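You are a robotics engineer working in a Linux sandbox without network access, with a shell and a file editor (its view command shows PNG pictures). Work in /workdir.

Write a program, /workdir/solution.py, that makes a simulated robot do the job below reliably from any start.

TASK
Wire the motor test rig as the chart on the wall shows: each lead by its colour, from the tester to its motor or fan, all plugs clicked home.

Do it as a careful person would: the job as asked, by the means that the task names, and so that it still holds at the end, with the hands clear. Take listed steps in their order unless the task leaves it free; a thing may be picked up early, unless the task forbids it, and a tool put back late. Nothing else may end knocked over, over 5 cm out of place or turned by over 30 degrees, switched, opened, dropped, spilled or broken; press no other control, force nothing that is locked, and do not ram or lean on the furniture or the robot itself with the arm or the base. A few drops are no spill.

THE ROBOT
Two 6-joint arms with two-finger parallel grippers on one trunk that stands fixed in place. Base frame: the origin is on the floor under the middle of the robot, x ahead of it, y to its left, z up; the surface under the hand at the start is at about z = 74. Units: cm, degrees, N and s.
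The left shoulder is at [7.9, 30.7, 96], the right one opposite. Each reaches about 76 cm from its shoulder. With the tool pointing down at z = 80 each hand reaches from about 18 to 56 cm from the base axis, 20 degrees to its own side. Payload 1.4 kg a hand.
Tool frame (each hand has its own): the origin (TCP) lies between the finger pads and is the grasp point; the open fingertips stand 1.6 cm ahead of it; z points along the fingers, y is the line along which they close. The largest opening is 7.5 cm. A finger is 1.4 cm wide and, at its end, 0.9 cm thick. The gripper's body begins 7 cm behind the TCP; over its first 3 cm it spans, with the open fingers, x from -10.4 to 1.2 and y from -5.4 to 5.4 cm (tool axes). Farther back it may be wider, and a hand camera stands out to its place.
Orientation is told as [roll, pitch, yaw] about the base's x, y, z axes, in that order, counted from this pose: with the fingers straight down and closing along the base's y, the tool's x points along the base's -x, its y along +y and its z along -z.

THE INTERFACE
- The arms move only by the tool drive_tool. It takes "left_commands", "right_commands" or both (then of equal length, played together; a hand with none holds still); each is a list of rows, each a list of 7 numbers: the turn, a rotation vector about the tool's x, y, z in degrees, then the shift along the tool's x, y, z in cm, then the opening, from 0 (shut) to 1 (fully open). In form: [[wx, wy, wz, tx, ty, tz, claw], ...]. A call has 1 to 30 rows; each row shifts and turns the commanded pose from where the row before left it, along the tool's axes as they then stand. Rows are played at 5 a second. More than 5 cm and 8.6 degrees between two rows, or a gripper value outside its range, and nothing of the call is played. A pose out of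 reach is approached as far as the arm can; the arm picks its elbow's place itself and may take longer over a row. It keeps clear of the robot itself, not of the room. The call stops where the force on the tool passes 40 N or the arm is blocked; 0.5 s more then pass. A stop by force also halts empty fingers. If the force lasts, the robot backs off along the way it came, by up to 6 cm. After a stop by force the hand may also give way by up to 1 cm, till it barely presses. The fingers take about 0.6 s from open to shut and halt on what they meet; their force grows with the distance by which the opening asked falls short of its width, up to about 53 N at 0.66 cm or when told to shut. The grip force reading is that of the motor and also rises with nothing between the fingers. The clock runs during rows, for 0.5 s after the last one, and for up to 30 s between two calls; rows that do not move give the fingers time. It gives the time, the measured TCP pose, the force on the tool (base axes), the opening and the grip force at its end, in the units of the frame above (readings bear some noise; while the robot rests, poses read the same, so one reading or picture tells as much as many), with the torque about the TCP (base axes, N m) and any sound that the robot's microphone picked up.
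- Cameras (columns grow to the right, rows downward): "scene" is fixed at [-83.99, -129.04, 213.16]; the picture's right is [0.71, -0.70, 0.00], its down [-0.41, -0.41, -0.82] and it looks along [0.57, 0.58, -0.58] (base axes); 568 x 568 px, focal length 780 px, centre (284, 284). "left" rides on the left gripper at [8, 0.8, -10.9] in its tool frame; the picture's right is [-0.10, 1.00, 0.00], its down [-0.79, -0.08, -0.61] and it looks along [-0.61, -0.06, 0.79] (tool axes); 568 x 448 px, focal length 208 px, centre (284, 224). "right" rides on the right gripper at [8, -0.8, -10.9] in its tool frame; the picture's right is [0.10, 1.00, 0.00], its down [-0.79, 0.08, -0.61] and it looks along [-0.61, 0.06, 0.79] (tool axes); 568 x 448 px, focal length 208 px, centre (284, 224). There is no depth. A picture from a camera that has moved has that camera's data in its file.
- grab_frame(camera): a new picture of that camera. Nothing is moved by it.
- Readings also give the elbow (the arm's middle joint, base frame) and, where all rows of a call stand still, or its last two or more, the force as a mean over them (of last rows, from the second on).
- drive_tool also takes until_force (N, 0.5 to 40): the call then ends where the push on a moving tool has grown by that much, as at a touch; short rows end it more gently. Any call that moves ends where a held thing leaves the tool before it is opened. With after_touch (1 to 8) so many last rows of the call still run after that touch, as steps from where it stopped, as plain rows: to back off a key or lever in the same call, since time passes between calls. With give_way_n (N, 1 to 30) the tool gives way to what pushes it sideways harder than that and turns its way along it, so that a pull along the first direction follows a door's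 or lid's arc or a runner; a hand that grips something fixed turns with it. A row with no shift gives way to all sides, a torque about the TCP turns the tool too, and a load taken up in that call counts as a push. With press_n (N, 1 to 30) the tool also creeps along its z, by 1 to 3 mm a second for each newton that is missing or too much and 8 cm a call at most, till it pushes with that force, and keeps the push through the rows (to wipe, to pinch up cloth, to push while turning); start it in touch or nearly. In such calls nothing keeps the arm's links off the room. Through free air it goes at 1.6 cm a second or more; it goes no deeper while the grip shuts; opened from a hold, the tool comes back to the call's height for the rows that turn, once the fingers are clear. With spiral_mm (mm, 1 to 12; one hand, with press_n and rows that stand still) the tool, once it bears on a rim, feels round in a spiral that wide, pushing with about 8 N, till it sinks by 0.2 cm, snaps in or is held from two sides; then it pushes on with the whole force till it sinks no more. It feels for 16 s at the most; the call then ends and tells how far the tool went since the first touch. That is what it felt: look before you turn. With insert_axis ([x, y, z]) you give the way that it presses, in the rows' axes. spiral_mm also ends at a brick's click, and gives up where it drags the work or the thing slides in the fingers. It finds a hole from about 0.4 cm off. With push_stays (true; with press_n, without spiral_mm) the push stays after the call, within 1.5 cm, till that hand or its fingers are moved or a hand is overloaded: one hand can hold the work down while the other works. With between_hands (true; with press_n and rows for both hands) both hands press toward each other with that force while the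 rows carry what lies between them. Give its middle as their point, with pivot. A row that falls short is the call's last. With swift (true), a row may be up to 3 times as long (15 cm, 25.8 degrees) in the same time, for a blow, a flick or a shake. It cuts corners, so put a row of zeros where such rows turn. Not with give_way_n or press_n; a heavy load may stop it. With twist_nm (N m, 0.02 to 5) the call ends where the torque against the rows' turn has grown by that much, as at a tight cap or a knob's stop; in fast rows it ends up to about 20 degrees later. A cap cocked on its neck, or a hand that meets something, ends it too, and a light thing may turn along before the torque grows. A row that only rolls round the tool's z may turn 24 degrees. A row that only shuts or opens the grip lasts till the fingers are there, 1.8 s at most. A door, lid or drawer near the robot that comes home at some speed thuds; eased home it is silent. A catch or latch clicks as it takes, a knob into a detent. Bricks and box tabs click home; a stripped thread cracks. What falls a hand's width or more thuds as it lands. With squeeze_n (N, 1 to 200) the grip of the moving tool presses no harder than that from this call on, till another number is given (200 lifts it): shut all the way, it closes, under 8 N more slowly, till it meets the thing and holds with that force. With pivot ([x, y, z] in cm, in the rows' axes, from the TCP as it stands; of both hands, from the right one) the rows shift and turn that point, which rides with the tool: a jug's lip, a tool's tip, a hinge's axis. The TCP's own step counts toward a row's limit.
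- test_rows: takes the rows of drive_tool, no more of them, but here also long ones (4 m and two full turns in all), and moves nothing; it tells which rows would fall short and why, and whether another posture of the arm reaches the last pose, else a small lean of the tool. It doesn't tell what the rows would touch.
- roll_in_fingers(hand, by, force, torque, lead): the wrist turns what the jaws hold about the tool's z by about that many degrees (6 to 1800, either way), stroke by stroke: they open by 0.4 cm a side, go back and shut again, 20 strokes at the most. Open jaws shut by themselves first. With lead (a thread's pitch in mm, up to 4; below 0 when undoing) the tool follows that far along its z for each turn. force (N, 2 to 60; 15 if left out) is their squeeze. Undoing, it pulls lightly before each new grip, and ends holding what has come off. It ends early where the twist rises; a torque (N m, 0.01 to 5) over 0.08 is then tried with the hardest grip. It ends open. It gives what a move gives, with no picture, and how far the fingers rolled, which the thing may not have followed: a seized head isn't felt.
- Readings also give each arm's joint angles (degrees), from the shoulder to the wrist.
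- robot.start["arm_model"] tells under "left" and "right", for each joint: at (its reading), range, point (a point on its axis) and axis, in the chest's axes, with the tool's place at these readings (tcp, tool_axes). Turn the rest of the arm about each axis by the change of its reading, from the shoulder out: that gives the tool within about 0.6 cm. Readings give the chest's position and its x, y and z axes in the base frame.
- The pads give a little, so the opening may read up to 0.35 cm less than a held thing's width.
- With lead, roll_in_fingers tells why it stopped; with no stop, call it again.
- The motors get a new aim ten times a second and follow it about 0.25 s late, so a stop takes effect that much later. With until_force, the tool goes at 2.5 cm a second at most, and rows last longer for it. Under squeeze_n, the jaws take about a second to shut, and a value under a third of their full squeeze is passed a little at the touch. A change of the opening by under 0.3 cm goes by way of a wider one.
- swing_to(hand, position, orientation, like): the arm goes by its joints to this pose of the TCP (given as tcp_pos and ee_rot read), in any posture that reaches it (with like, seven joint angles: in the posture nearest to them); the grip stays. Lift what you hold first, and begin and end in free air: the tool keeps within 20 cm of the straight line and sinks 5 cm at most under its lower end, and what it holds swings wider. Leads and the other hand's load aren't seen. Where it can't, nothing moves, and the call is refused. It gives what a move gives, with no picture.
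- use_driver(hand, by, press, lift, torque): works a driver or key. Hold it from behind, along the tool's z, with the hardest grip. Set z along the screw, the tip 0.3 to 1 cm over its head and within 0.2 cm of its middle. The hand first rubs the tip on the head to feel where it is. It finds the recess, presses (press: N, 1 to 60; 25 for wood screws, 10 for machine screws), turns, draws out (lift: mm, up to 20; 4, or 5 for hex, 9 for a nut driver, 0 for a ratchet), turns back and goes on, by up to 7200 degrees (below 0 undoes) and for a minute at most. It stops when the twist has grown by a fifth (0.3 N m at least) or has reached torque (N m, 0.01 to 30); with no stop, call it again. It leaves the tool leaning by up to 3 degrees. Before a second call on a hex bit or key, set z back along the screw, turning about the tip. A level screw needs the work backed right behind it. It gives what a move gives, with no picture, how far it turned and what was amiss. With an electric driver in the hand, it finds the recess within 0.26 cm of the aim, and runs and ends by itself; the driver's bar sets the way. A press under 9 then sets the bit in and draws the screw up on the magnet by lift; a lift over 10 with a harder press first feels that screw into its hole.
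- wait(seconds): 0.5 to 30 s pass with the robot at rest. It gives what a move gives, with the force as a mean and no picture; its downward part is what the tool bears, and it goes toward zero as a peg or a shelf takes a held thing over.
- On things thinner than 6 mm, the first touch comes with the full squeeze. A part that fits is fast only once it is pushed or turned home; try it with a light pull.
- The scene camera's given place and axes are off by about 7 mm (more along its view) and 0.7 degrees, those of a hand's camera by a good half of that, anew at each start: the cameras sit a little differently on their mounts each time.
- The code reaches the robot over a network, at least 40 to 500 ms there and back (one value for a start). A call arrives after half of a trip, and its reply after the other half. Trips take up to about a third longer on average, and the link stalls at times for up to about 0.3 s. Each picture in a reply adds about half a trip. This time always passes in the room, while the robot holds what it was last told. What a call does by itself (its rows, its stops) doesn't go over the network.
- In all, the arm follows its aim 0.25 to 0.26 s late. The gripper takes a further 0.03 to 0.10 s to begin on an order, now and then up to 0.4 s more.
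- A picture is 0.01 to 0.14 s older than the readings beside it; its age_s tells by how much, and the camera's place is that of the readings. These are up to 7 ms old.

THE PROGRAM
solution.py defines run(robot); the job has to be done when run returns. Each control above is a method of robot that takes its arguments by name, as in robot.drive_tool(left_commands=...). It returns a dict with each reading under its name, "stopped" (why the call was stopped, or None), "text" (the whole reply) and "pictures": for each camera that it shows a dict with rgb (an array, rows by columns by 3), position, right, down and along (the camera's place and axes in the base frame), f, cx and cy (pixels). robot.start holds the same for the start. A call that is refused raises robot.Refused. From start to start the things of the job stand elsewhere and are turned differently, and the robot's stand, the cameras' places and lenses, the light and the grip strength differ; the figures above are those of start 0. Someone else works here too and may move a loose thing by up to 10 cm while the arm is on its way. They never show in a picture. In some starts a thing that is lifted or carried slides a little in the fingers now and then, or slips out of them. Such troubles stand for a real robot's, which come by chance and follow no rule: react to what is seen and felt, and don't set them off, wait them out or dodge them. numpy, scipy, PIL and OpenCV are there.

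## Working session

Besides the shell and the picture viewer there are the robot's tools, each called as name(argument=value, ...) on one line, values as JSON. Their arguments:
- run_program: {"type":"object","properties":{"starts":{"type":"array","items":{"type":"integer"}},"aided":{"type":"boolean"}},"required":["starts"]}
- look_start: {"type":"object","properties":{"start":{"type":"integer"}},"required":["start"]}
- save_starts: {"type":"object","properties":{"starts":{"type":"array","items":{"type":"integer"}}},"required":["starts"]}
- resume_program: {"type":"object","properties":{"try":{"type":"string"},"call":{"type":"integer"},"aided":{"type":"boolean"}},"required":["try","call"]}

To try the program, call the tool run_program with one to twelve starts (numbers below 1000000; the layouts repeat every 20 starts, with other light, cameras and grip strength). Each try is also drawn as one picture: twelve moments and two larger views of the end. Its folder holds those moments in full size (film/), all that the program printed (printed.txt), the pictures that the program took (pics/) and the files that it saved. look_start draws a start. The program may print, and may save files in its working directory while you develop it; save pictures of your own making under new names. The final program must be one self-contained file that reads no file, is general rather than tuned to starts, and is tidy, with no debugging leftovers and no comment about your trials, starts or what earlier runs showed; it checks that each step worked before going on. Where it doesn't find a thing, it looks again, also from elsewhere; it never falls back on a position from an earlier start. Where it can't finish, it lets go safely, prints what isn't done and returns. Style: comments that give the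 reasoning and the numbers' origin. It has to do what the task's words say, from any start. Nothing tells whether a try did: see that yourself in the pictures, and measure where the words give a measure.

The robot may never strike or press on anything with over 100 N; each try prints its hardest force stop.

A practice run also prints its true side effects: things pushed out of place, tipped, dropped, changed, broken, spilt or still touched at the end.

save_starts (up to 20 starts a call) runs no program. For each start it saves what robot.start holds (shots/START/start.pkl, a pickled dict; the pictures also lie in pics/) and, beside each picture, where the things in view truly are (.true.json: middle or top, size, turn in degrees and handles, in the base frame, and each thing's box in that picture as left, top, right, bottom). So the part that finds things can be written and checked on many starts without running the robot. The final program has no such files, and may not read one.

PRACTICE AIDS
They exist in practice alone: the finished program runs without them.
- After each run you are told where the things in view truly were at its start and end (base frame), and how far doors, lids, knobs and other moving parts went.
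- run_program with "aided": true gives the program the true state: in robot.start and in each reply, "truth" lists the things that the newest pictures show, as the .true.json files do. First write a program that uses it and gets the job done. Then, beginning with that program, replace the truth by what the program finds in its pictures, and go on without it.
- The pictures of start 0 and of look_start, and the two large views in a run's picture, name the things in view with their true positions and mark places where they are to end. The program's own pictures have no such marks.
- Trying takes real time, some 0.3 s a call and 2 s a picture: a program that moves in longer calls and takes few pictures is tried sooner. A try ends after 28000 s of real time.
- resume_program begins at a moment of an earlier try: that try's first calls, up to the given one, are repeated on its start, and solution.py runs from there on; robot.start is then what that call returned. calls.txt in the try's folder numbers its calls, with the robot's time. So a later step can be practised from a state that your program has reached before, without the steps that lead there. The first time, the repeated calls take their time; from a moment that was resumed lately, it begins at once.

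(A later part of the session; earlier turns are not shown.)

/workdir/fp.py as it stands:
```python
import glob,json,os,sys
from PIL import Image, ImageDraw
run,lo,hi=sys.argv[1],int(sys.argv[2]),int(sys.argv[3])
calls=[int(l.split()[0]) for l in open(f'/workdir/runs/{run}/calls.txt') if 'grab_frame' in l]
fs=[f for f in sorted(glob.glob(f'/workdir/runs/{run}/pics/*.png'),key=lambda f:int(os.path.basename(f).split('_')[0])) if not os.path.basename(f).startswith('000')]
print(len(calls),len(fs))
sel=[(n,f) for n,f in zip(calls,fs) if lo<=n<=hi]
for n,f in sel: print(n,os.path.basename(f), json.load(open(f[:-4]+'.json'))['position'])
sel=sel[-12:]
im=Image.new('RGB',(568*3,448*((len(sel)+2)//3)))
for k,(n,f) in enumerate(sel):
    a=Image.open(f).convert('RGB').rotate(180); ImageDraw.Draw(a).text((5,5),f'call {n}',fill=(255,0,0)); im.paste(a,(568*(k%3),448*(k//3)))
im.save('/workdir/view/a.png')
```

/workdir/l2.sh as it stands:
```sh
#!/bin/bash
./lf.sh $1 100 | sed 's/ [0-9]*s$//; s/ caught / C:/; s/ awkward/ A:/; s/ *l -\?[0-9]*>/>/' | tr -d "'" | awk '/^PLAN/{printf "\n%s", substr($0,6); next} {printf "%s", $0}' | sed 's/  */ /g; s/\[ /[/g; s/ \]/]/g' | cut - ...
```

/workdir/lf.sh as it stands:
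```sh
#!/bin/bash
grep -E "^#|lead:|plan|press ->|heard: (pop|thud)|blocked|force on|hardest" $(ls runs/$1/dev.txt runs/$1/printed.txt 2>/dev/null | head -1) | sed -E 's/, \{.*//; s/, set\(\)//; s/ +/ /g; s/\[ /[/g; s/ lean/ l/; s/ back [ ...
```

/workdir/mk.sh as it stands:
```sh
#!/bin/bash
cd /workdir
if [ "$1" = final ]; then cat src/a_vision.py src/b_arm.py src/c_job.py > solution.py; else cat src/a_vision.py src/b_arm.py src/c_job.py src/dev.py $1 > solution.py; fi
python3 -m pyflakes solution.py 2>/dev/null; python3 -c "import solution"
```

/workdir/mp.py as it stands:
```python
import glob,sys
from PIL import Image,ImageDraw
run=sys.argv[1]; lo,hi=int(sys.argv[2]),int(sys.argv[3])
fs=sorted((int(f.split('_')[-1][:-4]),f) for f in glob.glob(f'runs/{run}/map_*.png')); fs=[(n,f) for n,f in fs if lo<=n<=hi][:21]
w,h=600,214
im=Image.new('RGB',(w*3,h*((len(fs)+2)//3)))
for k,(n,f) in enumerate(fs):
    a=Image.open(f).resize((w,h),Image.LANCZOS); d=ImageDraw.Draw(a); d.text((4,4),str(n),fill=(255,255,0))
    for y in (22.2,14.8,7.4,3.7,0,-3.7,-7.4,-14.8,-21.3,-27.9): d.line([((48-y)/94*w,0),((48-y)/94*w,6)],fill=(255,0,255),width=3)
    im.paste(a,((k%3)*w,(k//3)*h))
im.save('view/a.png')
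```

```bash
cd /workdir && cat resume.py force2.py; sed -n 176,204p runs/031_start426/calls.txt | cut -c1-120; ./l2.sh 031_start417 190 | tail -70
```

```text
MODEL = {'left': {'at': [-20.15, 5.69, 0.0, 94.83, 79.4, 90.56, -20.03], 'range': [[-148.0, 173.0], [-88.0, 118.0], [0.0, 0.0], [2.0, 175.0], [-88.0, 88.0], [2.0, 178.0], [-118.0, 118.0]], 'point': [[6.0, 30.0, -4.09], [7.88, 30.69, 0.0], [7.88, 30.69, 0.0], [10.33, 31.59, 26.27], [33.98, 40.26, 27.7], [37.69, 41.63, 20.3], [33.98, 40.3, 16.77]], 'axis': [[0.0, 0.0, -1.0], [-0.3445, 0.9388, 0.0], [0.0, 0.0, 0.0], [-0.3445, 0.9388, 0.0], [-0.3445, 0.9388, 0.0], [0.9388, 0.3445, 0.0014], [0.002, -0.0096, 1.0]], 'slides': [False, False, False, False, False, False, False], 'tcp': [29.55, 40.42, 3.68], 'tool_axes': [[-1.0, -0.0021, 0.002], [-0.0021, 1.0, 0.0096], [-0.002, 0.0096, -1.0]]}, 'right': {'at': [10.87, 6.21, 0.0, 93.86, 79.73, 89.72, 10.68], 'range': [[-148.0, 173.0], [-88.0, 118.0], [0.0, 0.0], [2.0, 175.0], [-88.0, 88.0], [2.0, 178.0], [-118.0, 118.0]], 'point': [[6.0, -30.0, -4.09], [7.96, -29.62, 0.0], [7.96, -29.62, 0.0], [10.77, -29.08, 26.25], [35.49, -24.33, 27.87], [39.39, -23.59, 20.48], [35.52, -24.31, 16.94]], 'axis': [[0.0, 0.0, 1.0], [-0.1887, 0.982, 0.0], [0.0, 0.0, 0.0], [-0.1887, 0.982, 0.0], [-0.1887, 0.982, 0.0], [-0.982, -0.1887, -0.0035], [0.0025, 0.0055, -1.0]], 'slides': [False, False, False, False, False, False, False], 'tcp': [31.15, -24.25, 3.83], 'tool_axes': [[-1.0, -0.0034, -0.0025], [-0.0034, 1.0, 0.0055], [0.0025, 0.0055, -1.0]]}}
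_spy = Spy.__init__
def _spy_init(s, robot):
    _spy(s, robot)
    if robot.start.get('t', 0) > 1 or 'arm_model' not in robot.start or 'left' not in robot.start.get('pictures', {}) or 'right' not in robot.start.get('pictures', {}):
        r = dict(robot.wait(seconds=0.5)); r.setdefault('arm_model', robot.start.get('arm_model', MODEL))
        r['pictures'] = {k: robot.grab_frame(camera=k)['pictures'][k] for k in ('left', 'right')}
        s.start = r
Spy.__init__ = _spy_init
_begin = Job.begin
def _b(self):
    _begin(self)
    self.filled = set(SOCKETS); self.arms[0].latched = 100
    self.inspect(); self.setbacks.clear(); self.fumbles.clear()
    self.arms[0].latched = len(self.filled) - self.arms[1].latched
    print('resumed with', sorted(self.filled))
Job.begin = _b
_wo = Job.work_on
ONCE = set()
def _work(self, colour, slot):
    if len(self.open_sockets(colour)) == 1 and colour not in ONCE:
        ONCE.add(colour); self.fumbles[colour] = 2
        return self.do_best(colour, (self.ways_to_unplug(colour), 20))
    return _wo(self, colour, slot)
Job.work_on = _work
176 251.8 s drive_tool
177 253.3 s drive_tool
178 253.4 s grab_frame
179 254.0 s test_rows
180 255.9 s drive_tool
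181 256.0 s grab_frame
182 259.5 s drive_tool
183 259.5 s grab_frame
184 260.9 s drive_tool
185 261.0 s grab_frame
186 262.1 s drive_tool
187 263.3 s drive_tool
188 268.7 s drive_tool
189 269.6 s drive_tool
190 270.7 s wait
191 274.0 s drive_tool
192 274.0 s grab_frame
193 277.5 s drive_tool
194 279.7 s drive_tool
195 279.8 s grab_frame
196 282.1 s drive_tool
197 283.6 s drive_tool
198 283.8 s grab_frame
199 285.6 s drive_tool
200 285.6 s grab_frame
201 287.1 s drive_tool
202 287.2 s grab_frame
203 291.1 s test_rows
204 294.2 s drive_tool
(blue, None) C:awkward #881 plug_in <left blue [-6 -17 -3] [-0 1 -79]> (tester, Z) !! the plug isnt as it was
(blue, None) C:awkward #888 plug_in <left blue [-6 -17 -3] [-0 2 -79]> (tester, Z) !! the plug isnt as it was
(blue, None) C:awkward #894 unplug <right blue [-1 -14 0] [0 0 0]> (load, Z) { #906 heard: pop}
(blue, -36) C:awkward b #915 hoist <right blue [-4 -13 -3] [1 5 5]> -36
(blue, None) C:awkward #937 shift <right blue [-6 -34 -3] [2 -1 -19]> -34 { #942 stopped in row 2 (right hand): the force on the tool changed by as much as was asked; the comm} !! the hand d
(blue, None) C:awkward #947 tug <right blue [-12 -34 -3] [0 0 10]> [-2 -0 -0]
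(blue, None) C:awkward #958 shift <right blue [-6 -35 -3] [1 -0 -17]> -35 { #963 stopped in row 2 (right hand): the force on the tool changed by as much as was asked; the comm} !! the hand d
(blue, None) C:awkward b #968 shift <right blue [-7 -33 -3] [0 3 14]> -25 { #973 stopped in row 2 (right hand): the force on the tool changed by as much as was asked; the comm} !! the hand d
(blue, None) C:awkward b #978 shift <right blue [-6 -35 -3] [1 0 -17]> -35
(blue, None) C:awkward b #997 plug_in <right blue [-7 -31 -3] [-1 3 53]> (load, Z) OK
(blue, None) C:awkward #1021 shift <right blue [-5 -30 -2] [93 -0 -56]> -22 { #1026 stopped in row 3 (right hand): the force on the tool changed by as much as was asked; the com} !! the hand
(blue, None) C:awkward #1031 shift <right blue [-5 -30 -2] [92 -0 -56] l -18 turn 180> -22 { #1036 heard: pop} #1052 inspect
(white, None) C:awkward #1083 unplug <right white [-1 -7 0] [0 0 0]> (tester, FAN) { #1095 heard: pop}
(white, -36) C:awkward w #1104 shift <right white [-3 -25 -2] [0 -2 -21]> -27 { #1109 stopped in row 2 (right hand): the force on the tool changed by as much as was asked; the com} !! the ha
(white, -36) C:awkward w #1114 tug <right white [-7 -10 -3] [0 0 42]> [-3 -3 -0] { #1118 stopped in row 2 (right hand): the force on the tool changed by as much as was asked; the com}
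(white, -23) C:awkward w #1126 hoist <right white [-5 -11 -3] [1 -1 23]> -23
(white, -23) C:awkward w #1149 tug <right white [-14 -13 -3] [0 0 86]> [0 6 0] { #1153 stopped in row 2 (right hand): the force on the tool changed by as much as was asked; the com}
(white, -36) C:awkward w #1161 hoist <right white [-13 -17 -2] [-3 1 -74]> -36
(white, -37) C:awkward w #1189 hoist <right white [-3 -39 -2] [88 -1 59]> -37
(white, -36) C:awkward w #1210 hoist <right white [-7 -27 -2] [-1 -1 54]> -36
(blue, None) C:awkward #1231 shift <right blue [-11 -28 -2] [92 1 -72]> -20
(blue, None) C:awkward #1248 unplug <right blue [-1 -14 0] [0 0 0]> (load, Z) { #1260 heard: pop}
(white, -37) C:awkward bw #1271 hoist <right white [-11 -39 -3] [-1 -2 -27]> -37
(white, -36) C:awkward bw #1297 hoist <right white [-4 -40 -3] [-2 -3 7]> -36
(white, -36) C:awkward bw #1320 hoist <right white [-3 -39 -3] [-3 -2 16]> -36
(white, -36) C:awkward bw #1343 hoist <right white [-15 -25 -3] [-0 5 107]> -36 !! the fingers didnt close on the plug alone
(white, -36) C:awkward bw #1357 hoist <right white [-3 -39 -3] [-2 -2 16]> -36
(blue, None) C:awkward bw #1380 plug_in <right blue [-7 -25 -3] [0 1 -38]> (load, Z) no OK
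(blue, None) C:awkward w #1419 tug <right blue [-9 -14 -3] [0 0 40]> [-2 -1 -0]
(blue, None) C:awkward w #1432 tug <right blue [-17 -19 -3] [0 0 -87]> [0 -6 -0]
(blue, None) C:awkward w #1447 shift <right blue [-5 -10 -3] [-2 6 79]> -2
(white, None) C:awkward w #1468 shift <right white [-15 -28 -2] [94 8 123] l -10 turn 180> -27
(white, None) C:awkward w #1489 shift <right white [-0 -39 -3] [-2 -2 28]> -39
(white, None) C:awkward w #1510 shift <right white [-4 -39 -3] [-3 -2 12]> -39
(white, None) C:awkward w #1531 shift <right white [-4 -39 -3] [-2 -3 6]> -39
(white, None) C:awkward w #1552 plug_in <right white [-4 -39 -3] [-2 -3 6]> (load, FAN) OK
(white, None) C:awkward #1578 shift <right white [-8 -24 -2] [-1 -1 -13]> -16 { #1591 heard: pop} #1592 inspect
(white, None) C:awkward b #1635 tug <right white [-17 -25 -3] [0 0 88]> [0 7 0] { #1639 stopped in row 2 (right hand): the force on the tool changed by as much as was asked; the com}
(white, None) C:awkward b #1657 unplug <right white [-1 -27 0] [0 0 0]> (load, FAN) !! the fingers didnt close on the plug alone
(blue, None) C:awkward b #1683 plug_in <right blue [-10 0 -3] [-1 12 83]> (tester, Z) OK
(blue, None) C:awkward #1717 tug <right blue [-12 -9 -3] [0 0 -49]> [-4 5 0] { #1723 heard: pop} #1725 inspect
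(blue, None) C:awkward w #1744 shift <right blue [-6 -11 -2] [94 -0 -40]> -14
(blue, None) C:awkward w #1770 unplug <left blue [-1 0 0] [0 0 0]> (tester, Z) { #1782 heard: pop}
(blue, -36) C:awkward bw #1800 shift <right blue [-5 1 -4] [-1 8 35]> 0
(white, -30) C:awkward bw #1825 hoist <right white [-3 -28 -2] [-0 -1 -22]> -30 { #1828 stopped in row 7 (right hand): the force on the tool changed by as much as was asked; the com} !! the 
(white, -30) C:bw_ A: bw #1841 hoist <right white [-3 -28 -2] [-0 -2 -22]> -30 { #1844 stopped in row 7 (right hand): the force on the tool changed by as much as was asked; the com} !! the h
(blue, -36) C:awkward bw #1857 hoist <right blue [-5 1 -3] [-1 8 36]> -36
(white, None) C:awkward w #1887 plug_in <right white [-3 -28 -2] [-0 -1 -22]> (tester, FAN) OK
(white, None) C:awkward #1914 shift <right white [-3 -16 -3] [2 -1 6]> -24 { #1929 heard: pop} #1930 inspect
(yellow, None) C:awkward #1974 unplug <left yellow [-1 -3 0] [0 0 0]> (tester, E) { #1986 heard: pop}
(yellow, -12) C:awkward y #1998 hoist <right yellow [-3 -2 -3] [3 -2 2]> -12
(yellow, None) C:awkward #2021 plug_in <right yellow [-4 -11 -3] [3 -3 -13]> (tester, E) OK
(yellow, None) C:awkward #2047 plug_in <right yellow [-6 -22 -3] [1 -1 -28]> (load, E) OK
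(white, None) C:awkward #2073 shift <right white [-12 -17 -2] [85 2 -45]> -25 !! the plug isnt as it was
(white, None) C:awkward #2078 unplug <right white [-1 -7 0] [0 0 0]> (tester, FAN) { #2090 heard: pop}
(white, None) C:awkward w #2101 shift <right white [-4 -9 -2] [91 -1 1]> -7
(white, None) C:awkward w #2120 shift <right white [-16 -17 -1] [90 -1 -116] l 0 turn 180> -17
(white, None) C:awkward w #2151 shift <right white [-14 -24 -2] [9 -1 -30]> -27
(white, None) C:awkward w #2170 shift <right white [-11 -11 -3] [2 -2 12]> -7
(white, None) C:bw_ A: w #2189 plug_in <right white [-9 -27 -2] [11 -1 -63]> (load, FAN) OK
(white, None) C:awkward #2215 shift <right white [-9 -11 -2] [0 0 42]> -7
(white, None) C:awkward #2234 plug_in <right white [-8 -8 -2] [0 2 55]> (tester, FAN) OK
(blue, None) C:awkward #2259 shift <right blue [-9 -37 -3] [5 -2 -51]> -37
(blue, None) C:awkward #2276 plug_in <right blue [-5 -34 -3] [-1 3 51]> (load, Z) OK
(blue, None) C:awkward #2300 shift <right blue [-5 -34 -2] [91 -1 -44]> -26
(blue, None) C:awkward #2317 tug <right blue [-13 -24 -3] [0 0 -40]> [-2 1 0]
(blue, None) C:awkward #2328 unplug <right blue [-1 -14 0] [0 0 0]> (load, Z) { #2340 heard: pop}
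None C:awkward #2350 inspect #2358 press_again (load, E) no
None C:awkward #2381 inspect
```

```bash
cd /workdir && ./mk.sh resume.py
```

```text
(no output)
```

resume_program(try="031_start426", call=190, aided=true)

```text
start 426: the program ran to its end; ended at 2291 s after 1520 calls; force stops 0; side effects: none; picture: runs/032_start426/film.png
truly, at the start (base frame, cm): red lead middle [21.4, -7.9, 74.4]; red plug middle [31.7, -3.6, 74.6], turned -82.0 degrees; red plug middle [32.2, -9.7, 74.6], turned -85.0 degrees; green lead middle [28.2, 14.2, 74.4]; green plug middle [38.9, 17.2, 74.6], turned -86.0 degrees; green plug middle [38.6, 13.2, 74.6], turned -80.0 degrees; blue lead middle [26.0, -32.0, 74.3]; blue plug middle [35.8, -27.2, 74.6], turned -78.0 degrees; blue plug middle [36.9, -32.2, 74.6], turned -78.0 degrees; yellow lead middle [29.3, 9.1, 74.3]; yellow plug middle [40.1, 7.0, 74.6], turned -113.0 degrees; yellow plug middle [37.9, 2.5, 74.6], turned -113.0 degrees; white lead middle [28.8, -3.2, 74.3]; white plug middle [39.7, -3.9, 74.6], turned -107.0 degrees; white plug middle [38.2, -8.9, 74.6], turned -102.0 degrees
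truly, at the end (base frame, cm): red lead middle [36.1, 11.4, 76.1]; red plug middle [44.7, 3.7, 77.8], turned -95.0 degrees; red plug middle [44.8, 18.4, 78.0], turned -89.0 degrees; green lead middle [33.0, 2.4, 74.6]; green plug middle [41.7, 10.6, 74.8], turned -90.0 degrees; green plug middle [35.4, 2.4, 75.1], turned 92.0 degrees; blue lead middle [36.2, -11.0, 76.3]; blue plug middle [44.7, -3.9, 77.9], turned 92.0 degrees; blue plug middle [44.7, -18.4, 78.1], turned 87.0 degrees; yellow lead middle [36.8, -16.2, 75.9]; yellow plug middle [44.8, -25.0, 78.0], turned -91.0 degrees; yellow plug middle [44.8, -7.5, 77.8], turned -89.0 degrees; white lead middle [35.4, -21.4, 76.0]; white plug middle [44.6, -11.2, 77.9], turned -89.0 degrees; white plug middle [44.8, -31.5, 78.0], turned -91.0 degrees; folded orange t-shirt middle [14.0, -61.6, 77.1], turned -89.0 degrees
resumed with []
green lead: the plug didn't click home
green lead: the fingers didn't close on the plug alone
green lead: the fingers didn't close on the plug alone
green lead: the fingers didn't close on the plug alone
green lead: the plug isn't as it was
green lead: the plug isn't as it was
green lead: the plug isn't as it was
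green lead: the plug isn't as it was
green lead: the fingers didn't close on the plug alone
Not plugged in: tester Y, load Y
rig [47.4  -1.94 77.99  2.53] real 3292 cpu 190
```

```bash
cd /workdir && ./l2.sh 032_start426 175
```

```text
 #6 inspect
(blue, -36) C:gy rw wr_ yg_ A: gb #40 hoist <right blue [-10 -41 -3] [1 -0 -76]> -36
(blue, -36) C:gy rw wr_ yg_ A: gb #74 hoist <right blue [-8 -31 -3] [-1 -1 -12]> -36
(green, 24) C:gy rw wr_ yg_ A: gb #107 shift <left green [-16 23 -2] [-11 -2 95] l 20 turn 180> 15
(green, 21) C:gy rw wr_ yg_ A: gb #132 shift <left green [-13 22 -4] [-2 -0 103] l 20 turn 180> 22
(green, 23) C:gy rw wr_ yg_ A: gb #155 shift <left green [-8 24 -3] [-13 3 78]> 24
(blue, -36) C:rw wr_ A: b #177 hoist <right blue [-9 -32 -3] [-0 -1 -14]> -36
(blue, -36) C:gy rw wr_ yg A: b #209 hoist <right blue [-8 -32 -3] [-1 -1 -13]> -36
(blue, -36) C:rw wr_ A: b #241 hoist <right blue [-8 -32 -3] [-1 -0 -15]> -36
(blue, -36) C:rw wr_ A: b #273 hoist <right blue [-8 -32 -3] [-0 -0 -17]> -36
(red, 37) C:gy rw wr_ yg A: b #304 hoist <left red [-13 -0 -3] [-3 -1 27]> 37
(white, None) C:gy yg A: b #340 plug_in <right white [-7 -5 -3] [-1 -1 -14]> (load, FAN) OK
(white, None) C:awkward b #377 plug_in <right white [-8 -8 -3] [-2 -0 51]> (tester, FAN) OK
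(yellow, None) C:awkward #410 plug_in <right yellow [-10 2 -3] [3 -1 -34]> (tester, E) OK
(yellow, None) C:awkward #443 plug_in <right yellow [-6 9 -3] [-1 -1 30]> (load, E) OK
(green, None) C:awkward #477 plug_in <left green [-8 25 -3] [-1 -1 2]> (load, Y) OK
(green, None) C:awkward #508 plug_in <right green [-6 21 -3] [-2 -0 64]> (tester, Y) no no no no !! the plug didnt click home
(green, None) C:awkward b #590 shift <right green [-10 3 -2] [-3 40 9]> 3
(green, None) C:awkward b #614 shift <left green [-14 5 -2] [-53 10 -66]> 3 { #627 heard: pop} #628 inspect
(green, 5) C:awkward gb #648 hoist <right green [-10 4 -2] [-11 -25 -10]> 5 !! the fingers didnt close on the plug alone
(blue, None) C:awkward gb #670 plug_in <right blue [-8 -32 -3] [-0 -0 -16]> (load, Z) OK
(blue, None) C:awkward g #706 plug_in <right blue [-9 -36 -3] [0 -4 -57]> (tester, Z) OK
(green, 8) C:awkward g #744 hoist <right green [-10 4 -2] [-11 -22 -9]> 8 !! the fingers didnt close on the plug alone
(green, 9) C:awkward g #767 tug <left green [-5 13 -3] [0 0 33]> [-5 -3 1]
(green, 8) C:awkward g #782 hoist <left green [-14 1 -1] [-5 -5 10]> 8 !! the fingers didnt close on the plug alone
(green, 8) C:awkward g #798 hoist <left green [-6 12 -3] [-2 -1 29]> 8
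(green, 10) C:awkward g #824 hoist <left green [-8 11 -3] [-2 1 8]> 10
(green, 10) C:awkward g #850 hoist <left green [-8 13 -3] [-2 0 20]> 10
(green, 11) C:awkward g #884 hoist <left green [-8 12 -3] [0 1 11]> 11
(green, None) C:awkward g #912 plug_in <left green [-8 14 -3] [-0 0 26]> (load, Y) OK
(green, None) C:awkward #940 shift <left green [-14 12 -3] [77 -2 -1]> 4
(green, None) C:awkward #962 shift <left green [-10 6 -3] [95 2 -67]> 3 { #976 heard: pop} #976 inspect
(green, None) C:awkward g #996 tug <right green [-9 9 -3] [0 0 46]> [4 5 1]
(green, None) C:awkward g #1012 shift <left green [-7 9 -2] [89 -3 -20]> 9
(green, None) C:awkward g #1031 shift <left green [-8 9 -2] [86 -2 -30]> 9
(green, None) C:awkward g #1052 plug_in <left green [-9 8 -1] [2 -5 -8]> (tester, Y) !! the plug isnt as it was
(green, None) C:awkward g #1061 plug_in <left green [-9 8 -1] [3 -5 -8]> (tester, Y) !! the plug isnt as it was
(green, None) C:awkward g #1070 tug <left green [-6 15 -3] [0 0 49]> [-4 -5 1]
(green, None) C:awkward g #1085 plug_in <left green [-6 11 -3] [-3 -2 7]> (load, Y) OK
(green, None) C:awkward #1114 tug <left green [-17 8 -3] [0 0 -55]> [-3 5 1]
(green, None) C:awkward #1127 shift <left green [-14 11 -2] [92 -3 -58]> 3
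(green, None) C:awkward #1146 plug_in <left green [-8 4 -3] [-0 -4 -46]> (tester, Y) !! the plug isnt as it was
(green, None) C:awkward #1153 unplug <left green [-1 14 0] [0 0 0]> (load, Y) { #1165 heard: pop}
(green, None) C:awkward g #1178 plug_in <left green [-8 14 -3] [-3 -1 -1]> (load, Y) OK
(red, None) C:awkward #1207 shift <left red [-10 36 -4] [2 -2 -15]> 28
(red, None) C:awkward #1228 plug_in <left red [-8 28 -4] [1 -1 -0]> (load, X) OK
(red, None) C:awkward #1257 plug_in <left red [-7 40 -4] [0 -1 43]> (tester, X) OK
(green, None) C:awkward #1283 shift <left green [-14 3 -2] [-61 6 -91]> 3
(green, None) C:awkward #1312 shift <right green [-7 1 -2] [66 -6 -24]> 3
(green, None) C:awkward #1340 plug_in <left green [-9 3 -2] [-9 -3 -16]> (tester, Y) !! the plug isnt as it was
(green, None) C:awkward #1353 unplug <left green [-1 14 0] [0 0 0]> (load, Y) { #1365 heard: pop}
(green, None) C:awkward g #1374 plug_in <left green [-3 14 -3] [-7 -0 -1]> (load, Y) !! the fingers didnt close on the plug alone
(green, None) C:awkward g #1386 shift <left green [-3 14 -3] [-6 -2 2]> 14
None C:awkward #1404 inspect #1411 press_again (tester, FAN) no #1432 press_again (tester, Z) no
None C:awkward #1455 inspect #1463 press_again (tester, FAN) no #1484 press_again (tester, Z) no
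None C:awkward #1507 inspect
```

```bash
cd /workdir && python3 mp.py 032_start426 30 800
```

```text
(no output)
```

View /workdir/view/a.png

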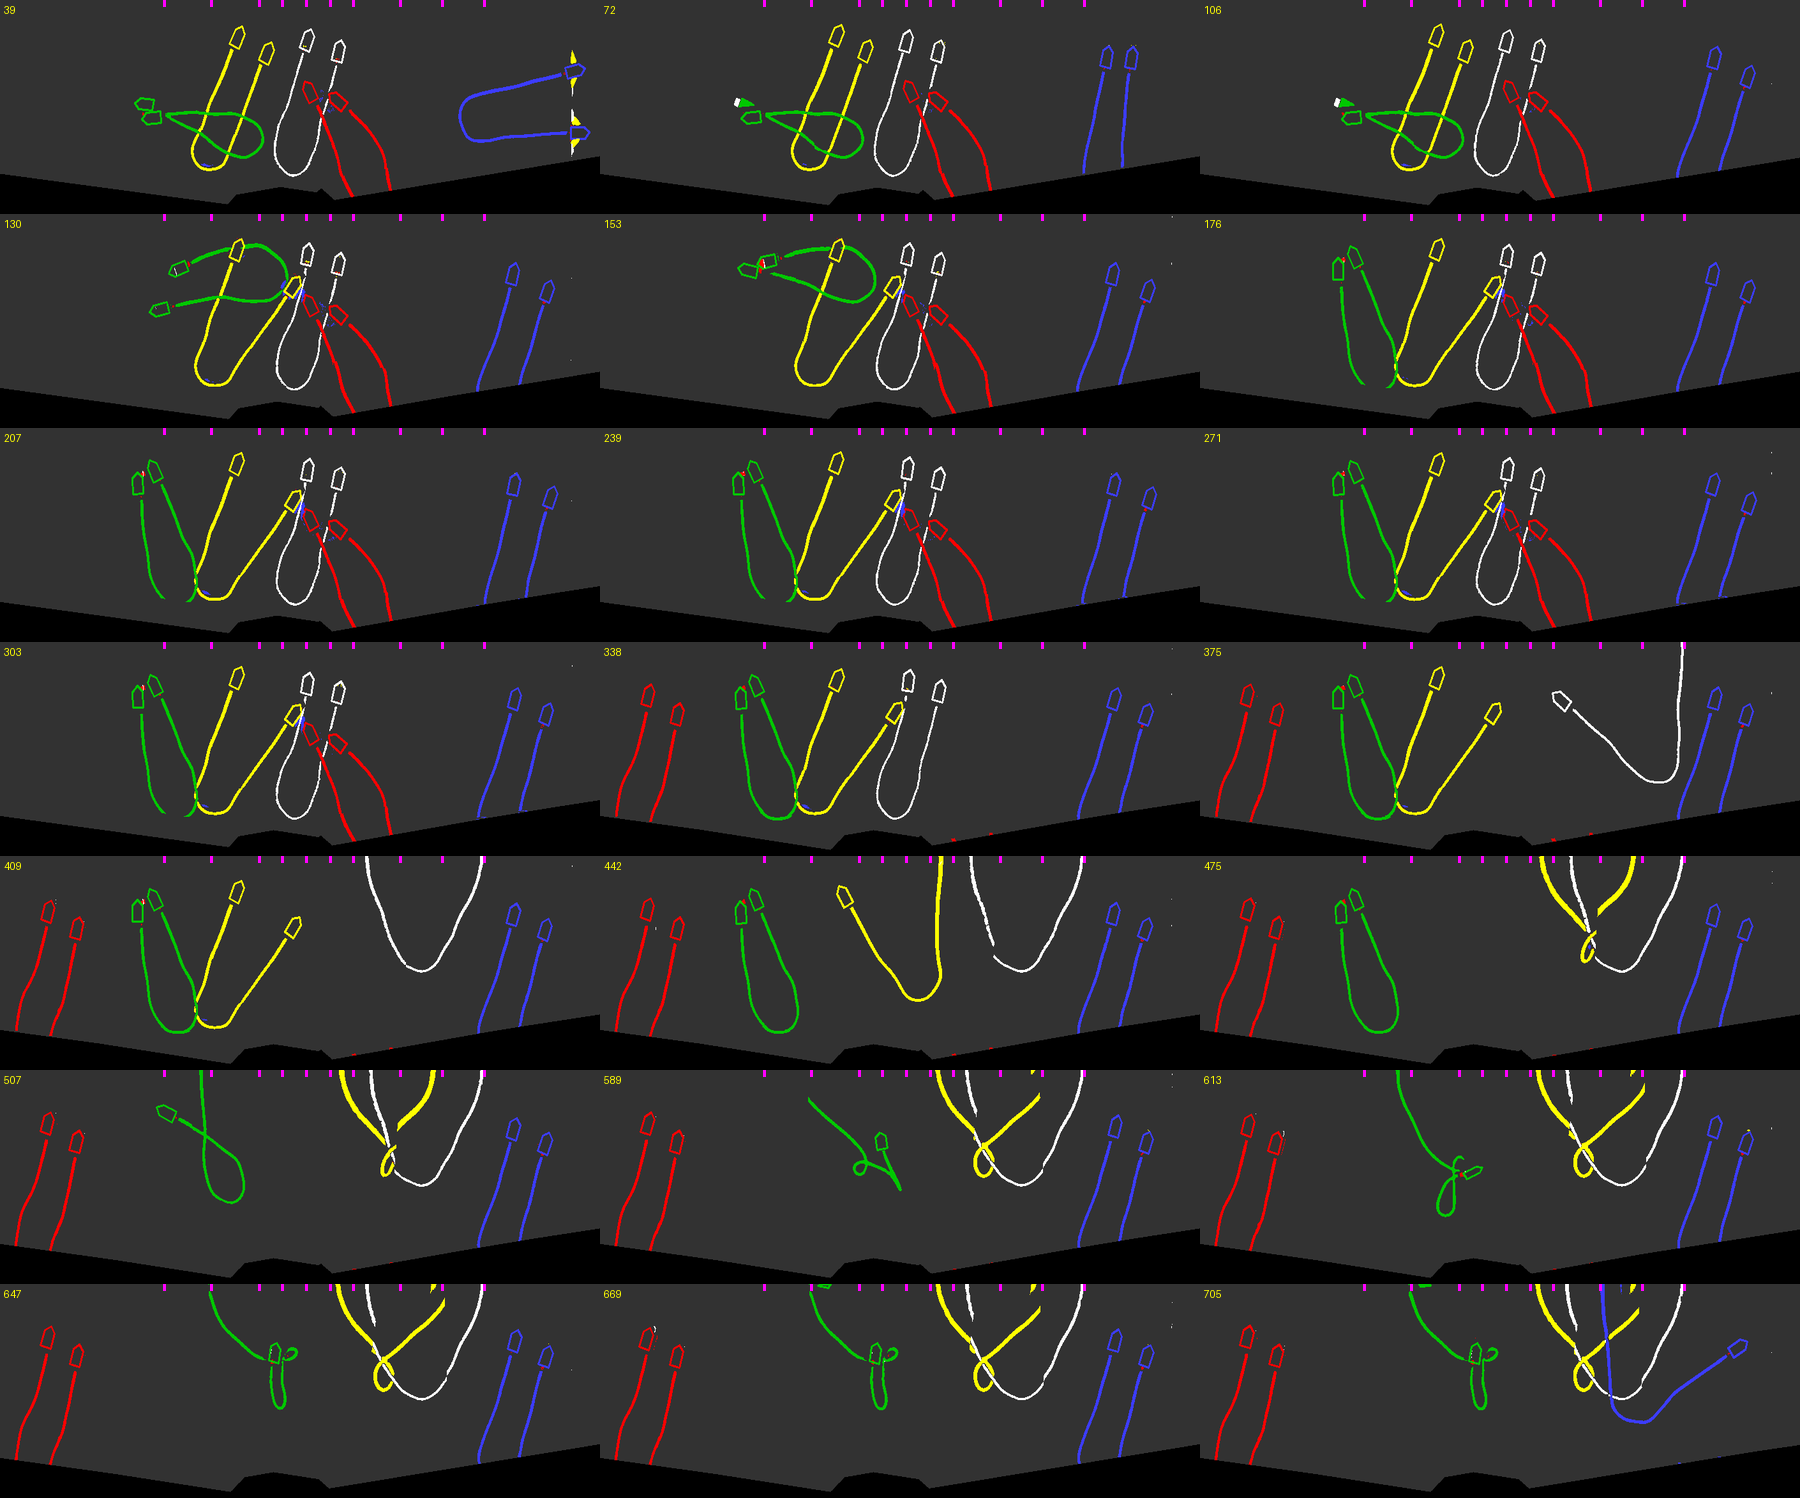

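```bash
cd /workdir && grep -n "survey ->\|ways \|plan ->" runs/032_start426/dev.txt | awk -F'#' '{print}' | sed -n '14,24p;44,58p' | cut -c1-260; python3 mp.py 032_start426 790 1400
```

```text
49:   ways shift 4.0 l y24 l20  | 4.0 r y24 l40  | 4.1 l y24 l40  | 4.1 l y24 l20 
58:  #130 survey -> 3 views r(-13,-1,29 s0.6) r(-15,-5,49 s0.6) g(-8,20,111 s0.6) g(-14,23,103 s0.6) b(-9,-32,-14 s0.6) b(-11,-38,-21 s0.5) y(-11,2,-35 s0.4) y(-6,11,-22 s0.4) w(-6,-0,-11 s0.6) w(-8,-5,-14 s0.5)
59:  #130 plan -> ('green', 21) caught gy rw wr_ yg_ awkward gb 0s
60:   ways hoist 
61:   ways unplug 
62:   ways shift 5.2 l y20 l20  | 5.3 l y20 l40  | 5.4 l y20 l20  | 5.4 l y20 l20 
63:   ways shift 4.0 l y23 l20  | 4.1 l y23 l40  | 4.2 l y23 l20  | 4.2 l y23 l20 
72:  #153 survey -> 3 views r(-13,-1,28 s0.7) r(-15,-5,50 s0.6) g(-7,22,103 s0.4) g(-8,24,78 s0.3) b(-9,-32,-14 s0.7) b(-11,-38,-22 s0.4) y(-11,2,-35 s0.5) y(-6,11,-22 s0.4) w(-6,-0,-12 s0.7) w(-8,-5,-16 s0.5)
73:  #153 plan -> ('green', 23) caught gy rw wr_ yg_ awkward gb 0s
74:   ways hoist 7.0 l y24 l20  | 7.2 l y24 l0  | 7.3 l y24 l-10  | 7.3 l y24 l-18 
75:   ways unplug 
132:  #303 plan -> ('red', 37) caught gy rw wr_ yg awkward b 0s
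133:   ways hoist 0.6 l y-1 l20  | 1.4 l y-5 l20  | 7.1 l y-1 l0  | 7.1 l y-5 l-10 
134:   ways unplug 
142:  #338 survey -> 5 views r(-11,36,-15 s0.6) r(-8,40,-17 s0.6) g(-7,23,25 s0.5) g(-9,26,3 s0.5) b(-9,-33,-17 s0.5) b(-11,-38,-20 s0.5) y(-6,11,-24 s0.5) y(-10,2,-36 s0.4) w(-6,-0,-9 s0.4) w(-8,-5,-14 s0.4)
143:  #338 plan -> ('white', None) caught gy yg awkward b 0s
144:   ways plug 0.5 r y-5 l50.0 loadFAN | 0.6 r y-5 l50.0 testerFA | 0.9 l y-5 l50.0 testerFA | 5.2 r y-0 l50.0 testerFA
145:   ways unplug 
160:  #375 survey -> 5 views r(-11,36,-15 s0.6) r(-8,41,-16 s0.5) g(-9,26,1 s0.4) g(-7,24,27 s0.3) b(-9,-33,-17 s0.5) b(-11,-38,-19 s0.5) y(-11,2,-35 s0.6) y(-6,11,-23 s0.5) w(-9,-9,51 s0.7)
161:  #375 plan -> ('white', None) caught  awkward b 0s
162:   ways plug 0.2 r y-9 l50.0 testerFA
163:   ways unplug 8.0 r y-28 l50.0 
177:  #409 survey -> 4 views r(-11,36,-15 s0.6) r(-9,40,-16 s0.5) g(-9,26,0 s0.4) g(-7,24,27 s0.3) b(-9,-32,-16 s0.6) b(-11,-37,-20 s0.5) y(-11,2,-35 s0.6) y(-6,11,-23 s0.5)
178:  #409 plan -> ('yellow', None) caught  awkward  0s
179:   ways plug 0.4 r y2 l50.0 testerE | 0.7 l y2 l50.0 testerE | 0.8 r y2 l50.0 loadE | 5.3 l y11 l50.0 testerE
180:   ways unplug 
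```

View /workdir/view/a.png

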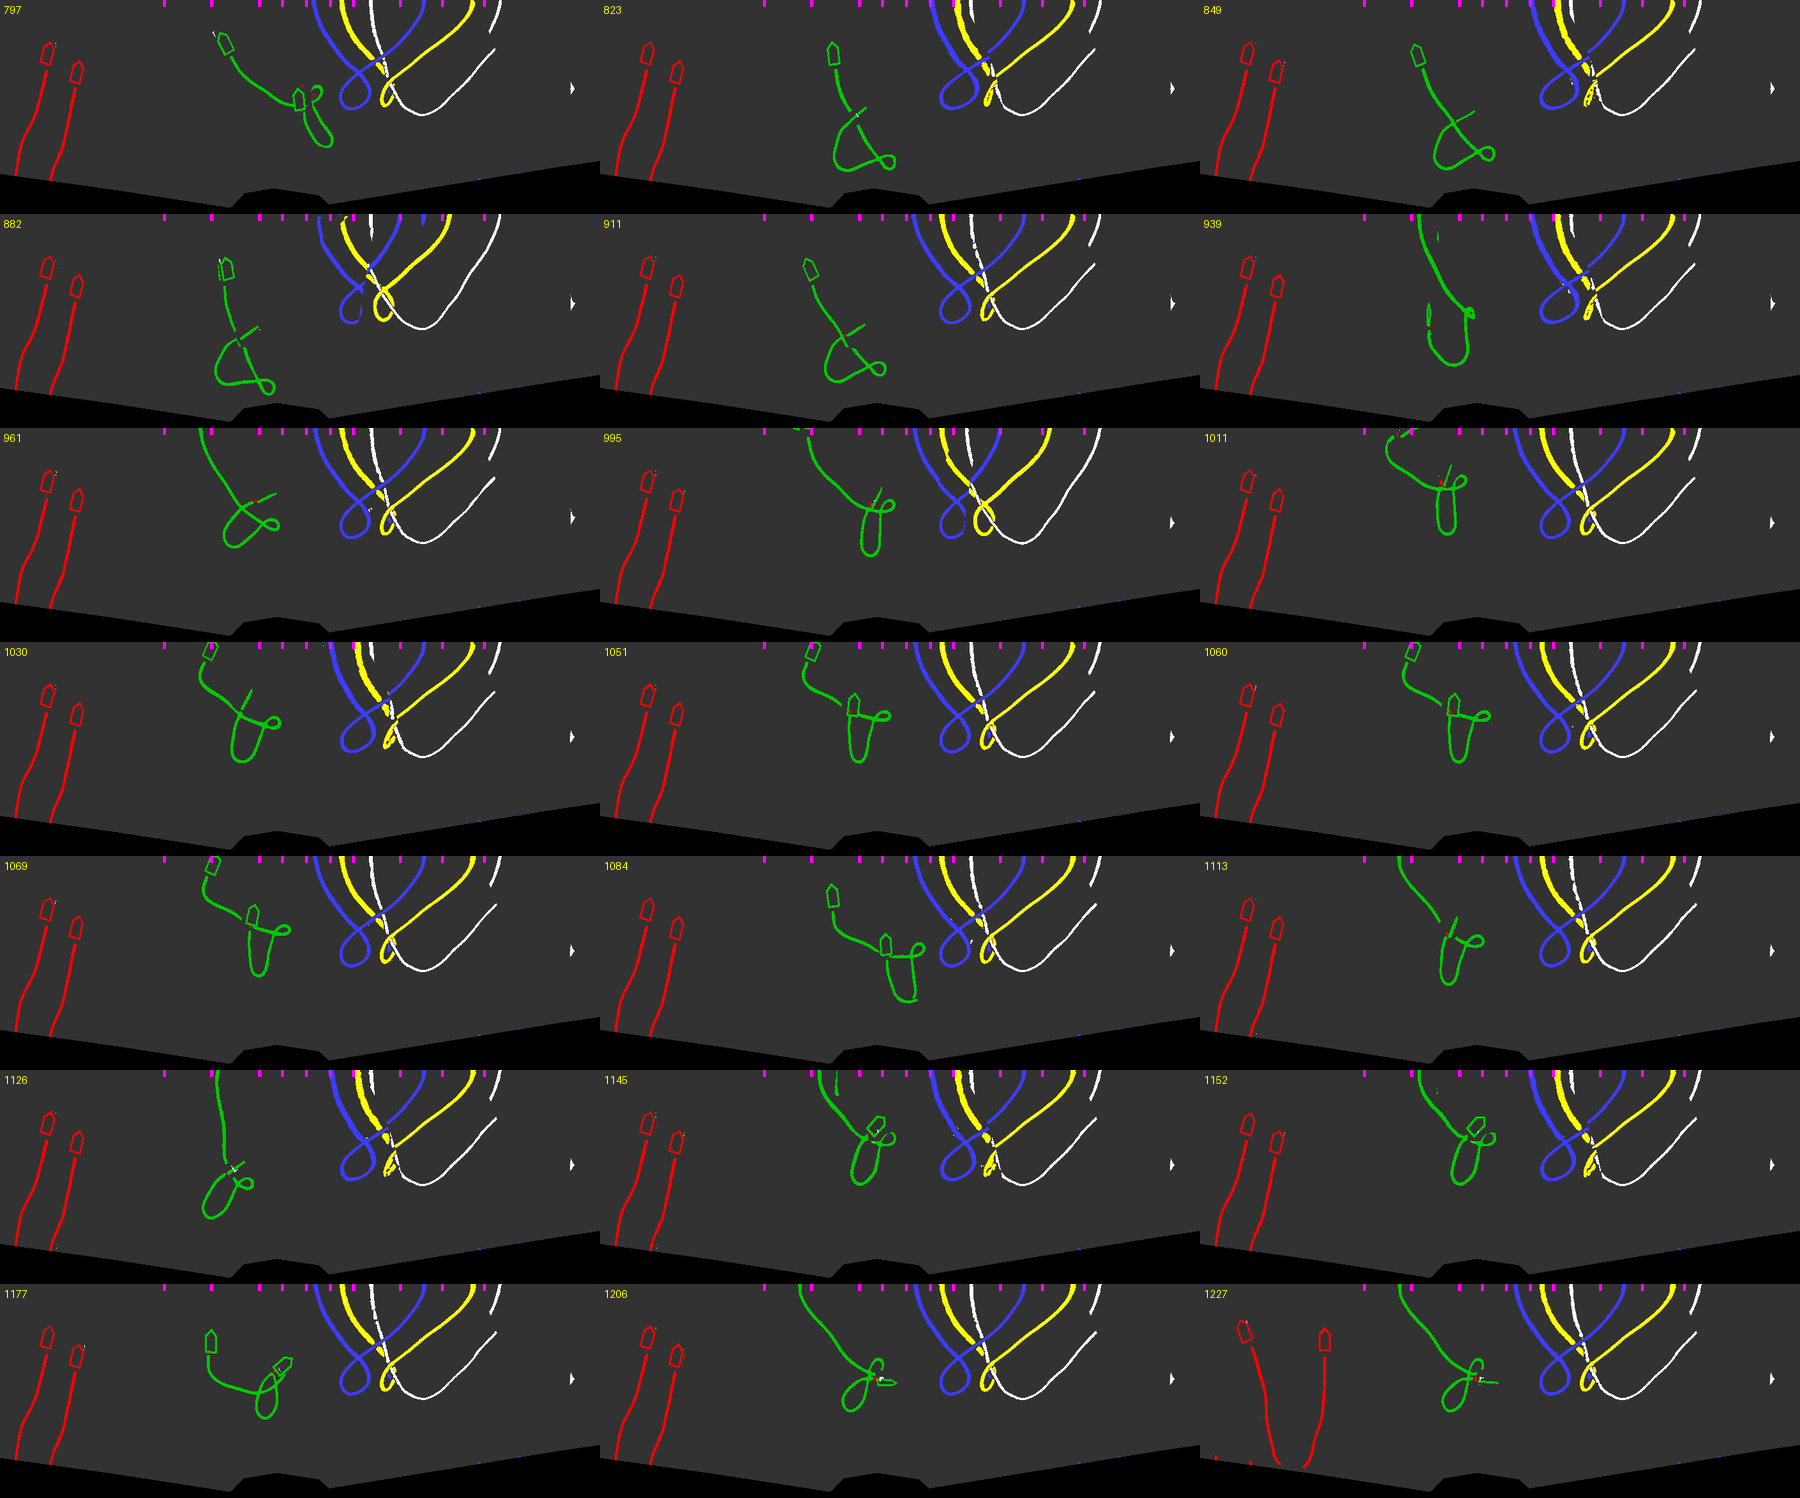

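```bash
cd /workdir && awk '/#475 survey/,/#589 survey/' runs/032_start426/dev.txt | cut -c1-230 | grep -v "follow\|look " | head -50; python3 fp.py 032_start426 500 535 | head -1
```

```text
  #475 survey -> 4 views r(-11,36,-15 s0.6) r(-8,41,-17 s0.6) g(-9,26,2 s0.5) g(-7,23,24 s0.5) b(-9,-32,-16 s0.6) b(-11,-37,-20 s0.5)
  #475 plan -> ('green', None) caught  awkward  0s
   ways plug 5.5 l y26 l50.0 loadY | 5.9 l y26 l50.0 testerY | 6.2 l y23 l50.0 testerY | 6.6 l y23 l50.0 loadY
   ways unplug 
   ways shift 9.8 l y26 l20  | 9.9 l y26 l40  | 9.9 l y26 l20  | 9.9 l y26 l20 
   ways shift 9.9 l y23 l40  | 10.0 l y23 l20  | 10.1 l y23 l40  | 10.1 l y23 l20 
#477 t956 plug_in <left green [-8.67 25.82 -3.81] [-1.2 -1.6  2. ] s0.51 lean 50.0 back 1.9 turn 0> ('load', 'Y')
  #485 pick -> held [-0.1  0.  -0.1] [ 0.  -0.4  0. ] width 1.44
  #486 arc -> top 14 end [-4.1  14.78  2.  ] [0. 0. 0.]
  #488 check_hold -> held [-0.1  -0.01 -0.06] [ 0.1 -0.6  0. ] plug [-4.29 14.86  1.91] [ 0.7  0.4 -0.2] TRUE [41.8, 11.1, 79.9] yaw -2 tilt 90
  #490 check_hold -> held [-0.12 -0.01 -0.06] [ 0.4 -0.6  0. ] plug [-3.03 14.74  0.28] [ 0.3 -0.2 -0.1] TRUE [43.0, 11.0, 78.3] yaw -2 tilt 90
  #492 check_hold -> held [-0.12 -0.01 -0.06] [ 0.4 -0.6  0.1] plug [-2.58 14.75  0.3 ] [-0.2 -0.2  0.1] TRUE [43.5, 11.0, 78.3] yaw -1 tilt 90
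   #495  heard: snap
  #496 press -> True tip [ 0.66 14.74  0.01]
  #507 survey -> 4 views r(-8,41,-16 s0.6) r(-11,36,-16 s0.6) g(-7,22,64 s0.6) b(-9,-32,-16 s0.6) b(-11,-37,-20 s0.5)
  #507 plan -> ('green', None) caught  awkward  0s
   ways plug 0.7 r y22 l50.0 testerY | 0.9 l y22 l50.0 testerY
   ways unplug 8.0 l y15 l50.0  | 8.5 r y15 l50.0 
#508 t993 plug_in <right green [-6.57 21.65 -3.7 ] [-2.6 -0.6 64.2] s0.64 lean 50.0 back 1.9 turn 0> ('tester', 'Y')
  #516 pick -> held [-0.17  0.   -0.33] [0.  0.2 0. ] width 1.45
  #517 arc -> top 25 end [-4.1  3.7  2. ] [0. 0. 0.]
  #520 check_hold -> held [-0.19  0.01  0.11] [-0.5 -0.2 -0. ] plug [-3.8   3.14  2.15] [-1.7 -1.  -0.2] TRUE [41.1, -0.7, 80.3] yaw -3 tilt 91
  #522 check_hold -> held [-0.2   0.01  0.11] [-0.2 -0.5 -0.1] plug [-3.17  3.62  0.26] [ 0.1 -0.2  0.1] TRUE [41.7, -0.2, 78.4] yaw -2 tilt 89
  #524 check_hold -> held [-0.19  0.01  0.12] [-0.5 -0.4 -0. ] plug [-2.49  3.78  0.3 ] [ 0.2 -0.3 -0. ] TRUE [42.3, 0.0, 78.4] yaw -3 tilt 89
  #531 press -> False tip [0.73 3.92 0.05]
  #533 check_hold -> held [-0.19  0.02  0.03] [ 0.1  0.3 -0.1] plug [-3.37  3.24  0.14] [ 0.4  0.9 -0.5] TRUE [41.5, -0.6, 78.4] yaw -3 tilt 89
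  #535 check_hold -> held [-0.19  0.01  0.12] [-0.1 -0.4 -0. ] plug [-3.1   3.76  0.8 ] [-0.  -0.7 -0.4] TRUE [41.7, 0.0, 78.9] yaw -3 tilt 90
  #537 check_hold -> held [-0.19  0.01 -0.2 ] [ 0.1  0.2 -0. ] plug [-2.8   3.78  0.34] [-0.   0.4  0.3] TRUE [42.0, 0.0, 78.8] yaw -2 tilt 89
  #544 press -> False tip [0.87 3.6  0.03]
  #546 check_hold -> held [-0.18  0.01  0.01] [-0.3  0.7 -0.1] plug [-3.34  3.16  0.51] [-0.8  0.9 -0.8] TRUE [41.5, -0.6, 78.7] yaw -2 tilt 89
  #548 check_hold -> held [-0.18  0.01  0.01] [-0.3  0.7 -0.1] plug [-3.22  3.87  0.41] [-0.1 -0.1 -0.2] TRUE [41.6, 0.1, 78.6] yaw -2 tilt 90
  #550 check_hold -> held [-0.17  0.01  0.01] [-0.   0.7 -0.1] plug [-2.7   4.15  0.55] [ 0.1 -0.2  0.4] TRUE [42.1, 0.3, 78.7] yaw -1 tilt 90
  #557 press -> False tip [0.82 3.81 0.03]
  #559 check_hold -> held [-0.18  0.01  0.01] [-0.2  0.6 -0.1] plug [-3.35  2.98  0.21] [-0.7  0.1 -0.6] TRUE [41.5, -0.8, 78.4] yaw -2 tilt 90
  #561 check_hold -> held [-0.17  0.01  0.01] [-0.4  0.5 -0.1] plug [-3.07  3.44  0.59] [-0.4 -0.3 -0.2] TRUE [41.8, -0.3, 78.8] yaw -2 tilt 90
  #563 check_hold -> held [-0.17  0.01  0.01] [-0.5  0.6 -0.1] plug [-2.78  3.72  0.52] [ 0.2 -0.   0.4] TRUE [42.0, -0.1, 78.7] yaw -1 tilt 90
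  #570 press -> False tip [0.73 3.54 0.08]
green lead: the plug didn't click home
  #572 arc -> top 12 end [-8.8   3.8  -3.24] [-0.6  0.2  0. ]
  #589 survey -> 5 views r(-8,40,-17 s0.6) r(-11,36,-14 s0.6) g(-11,4,10 s0.2) b(-9,-33,-16 s0.5) b(-11,-38,-20 s0.4)
528 472
```

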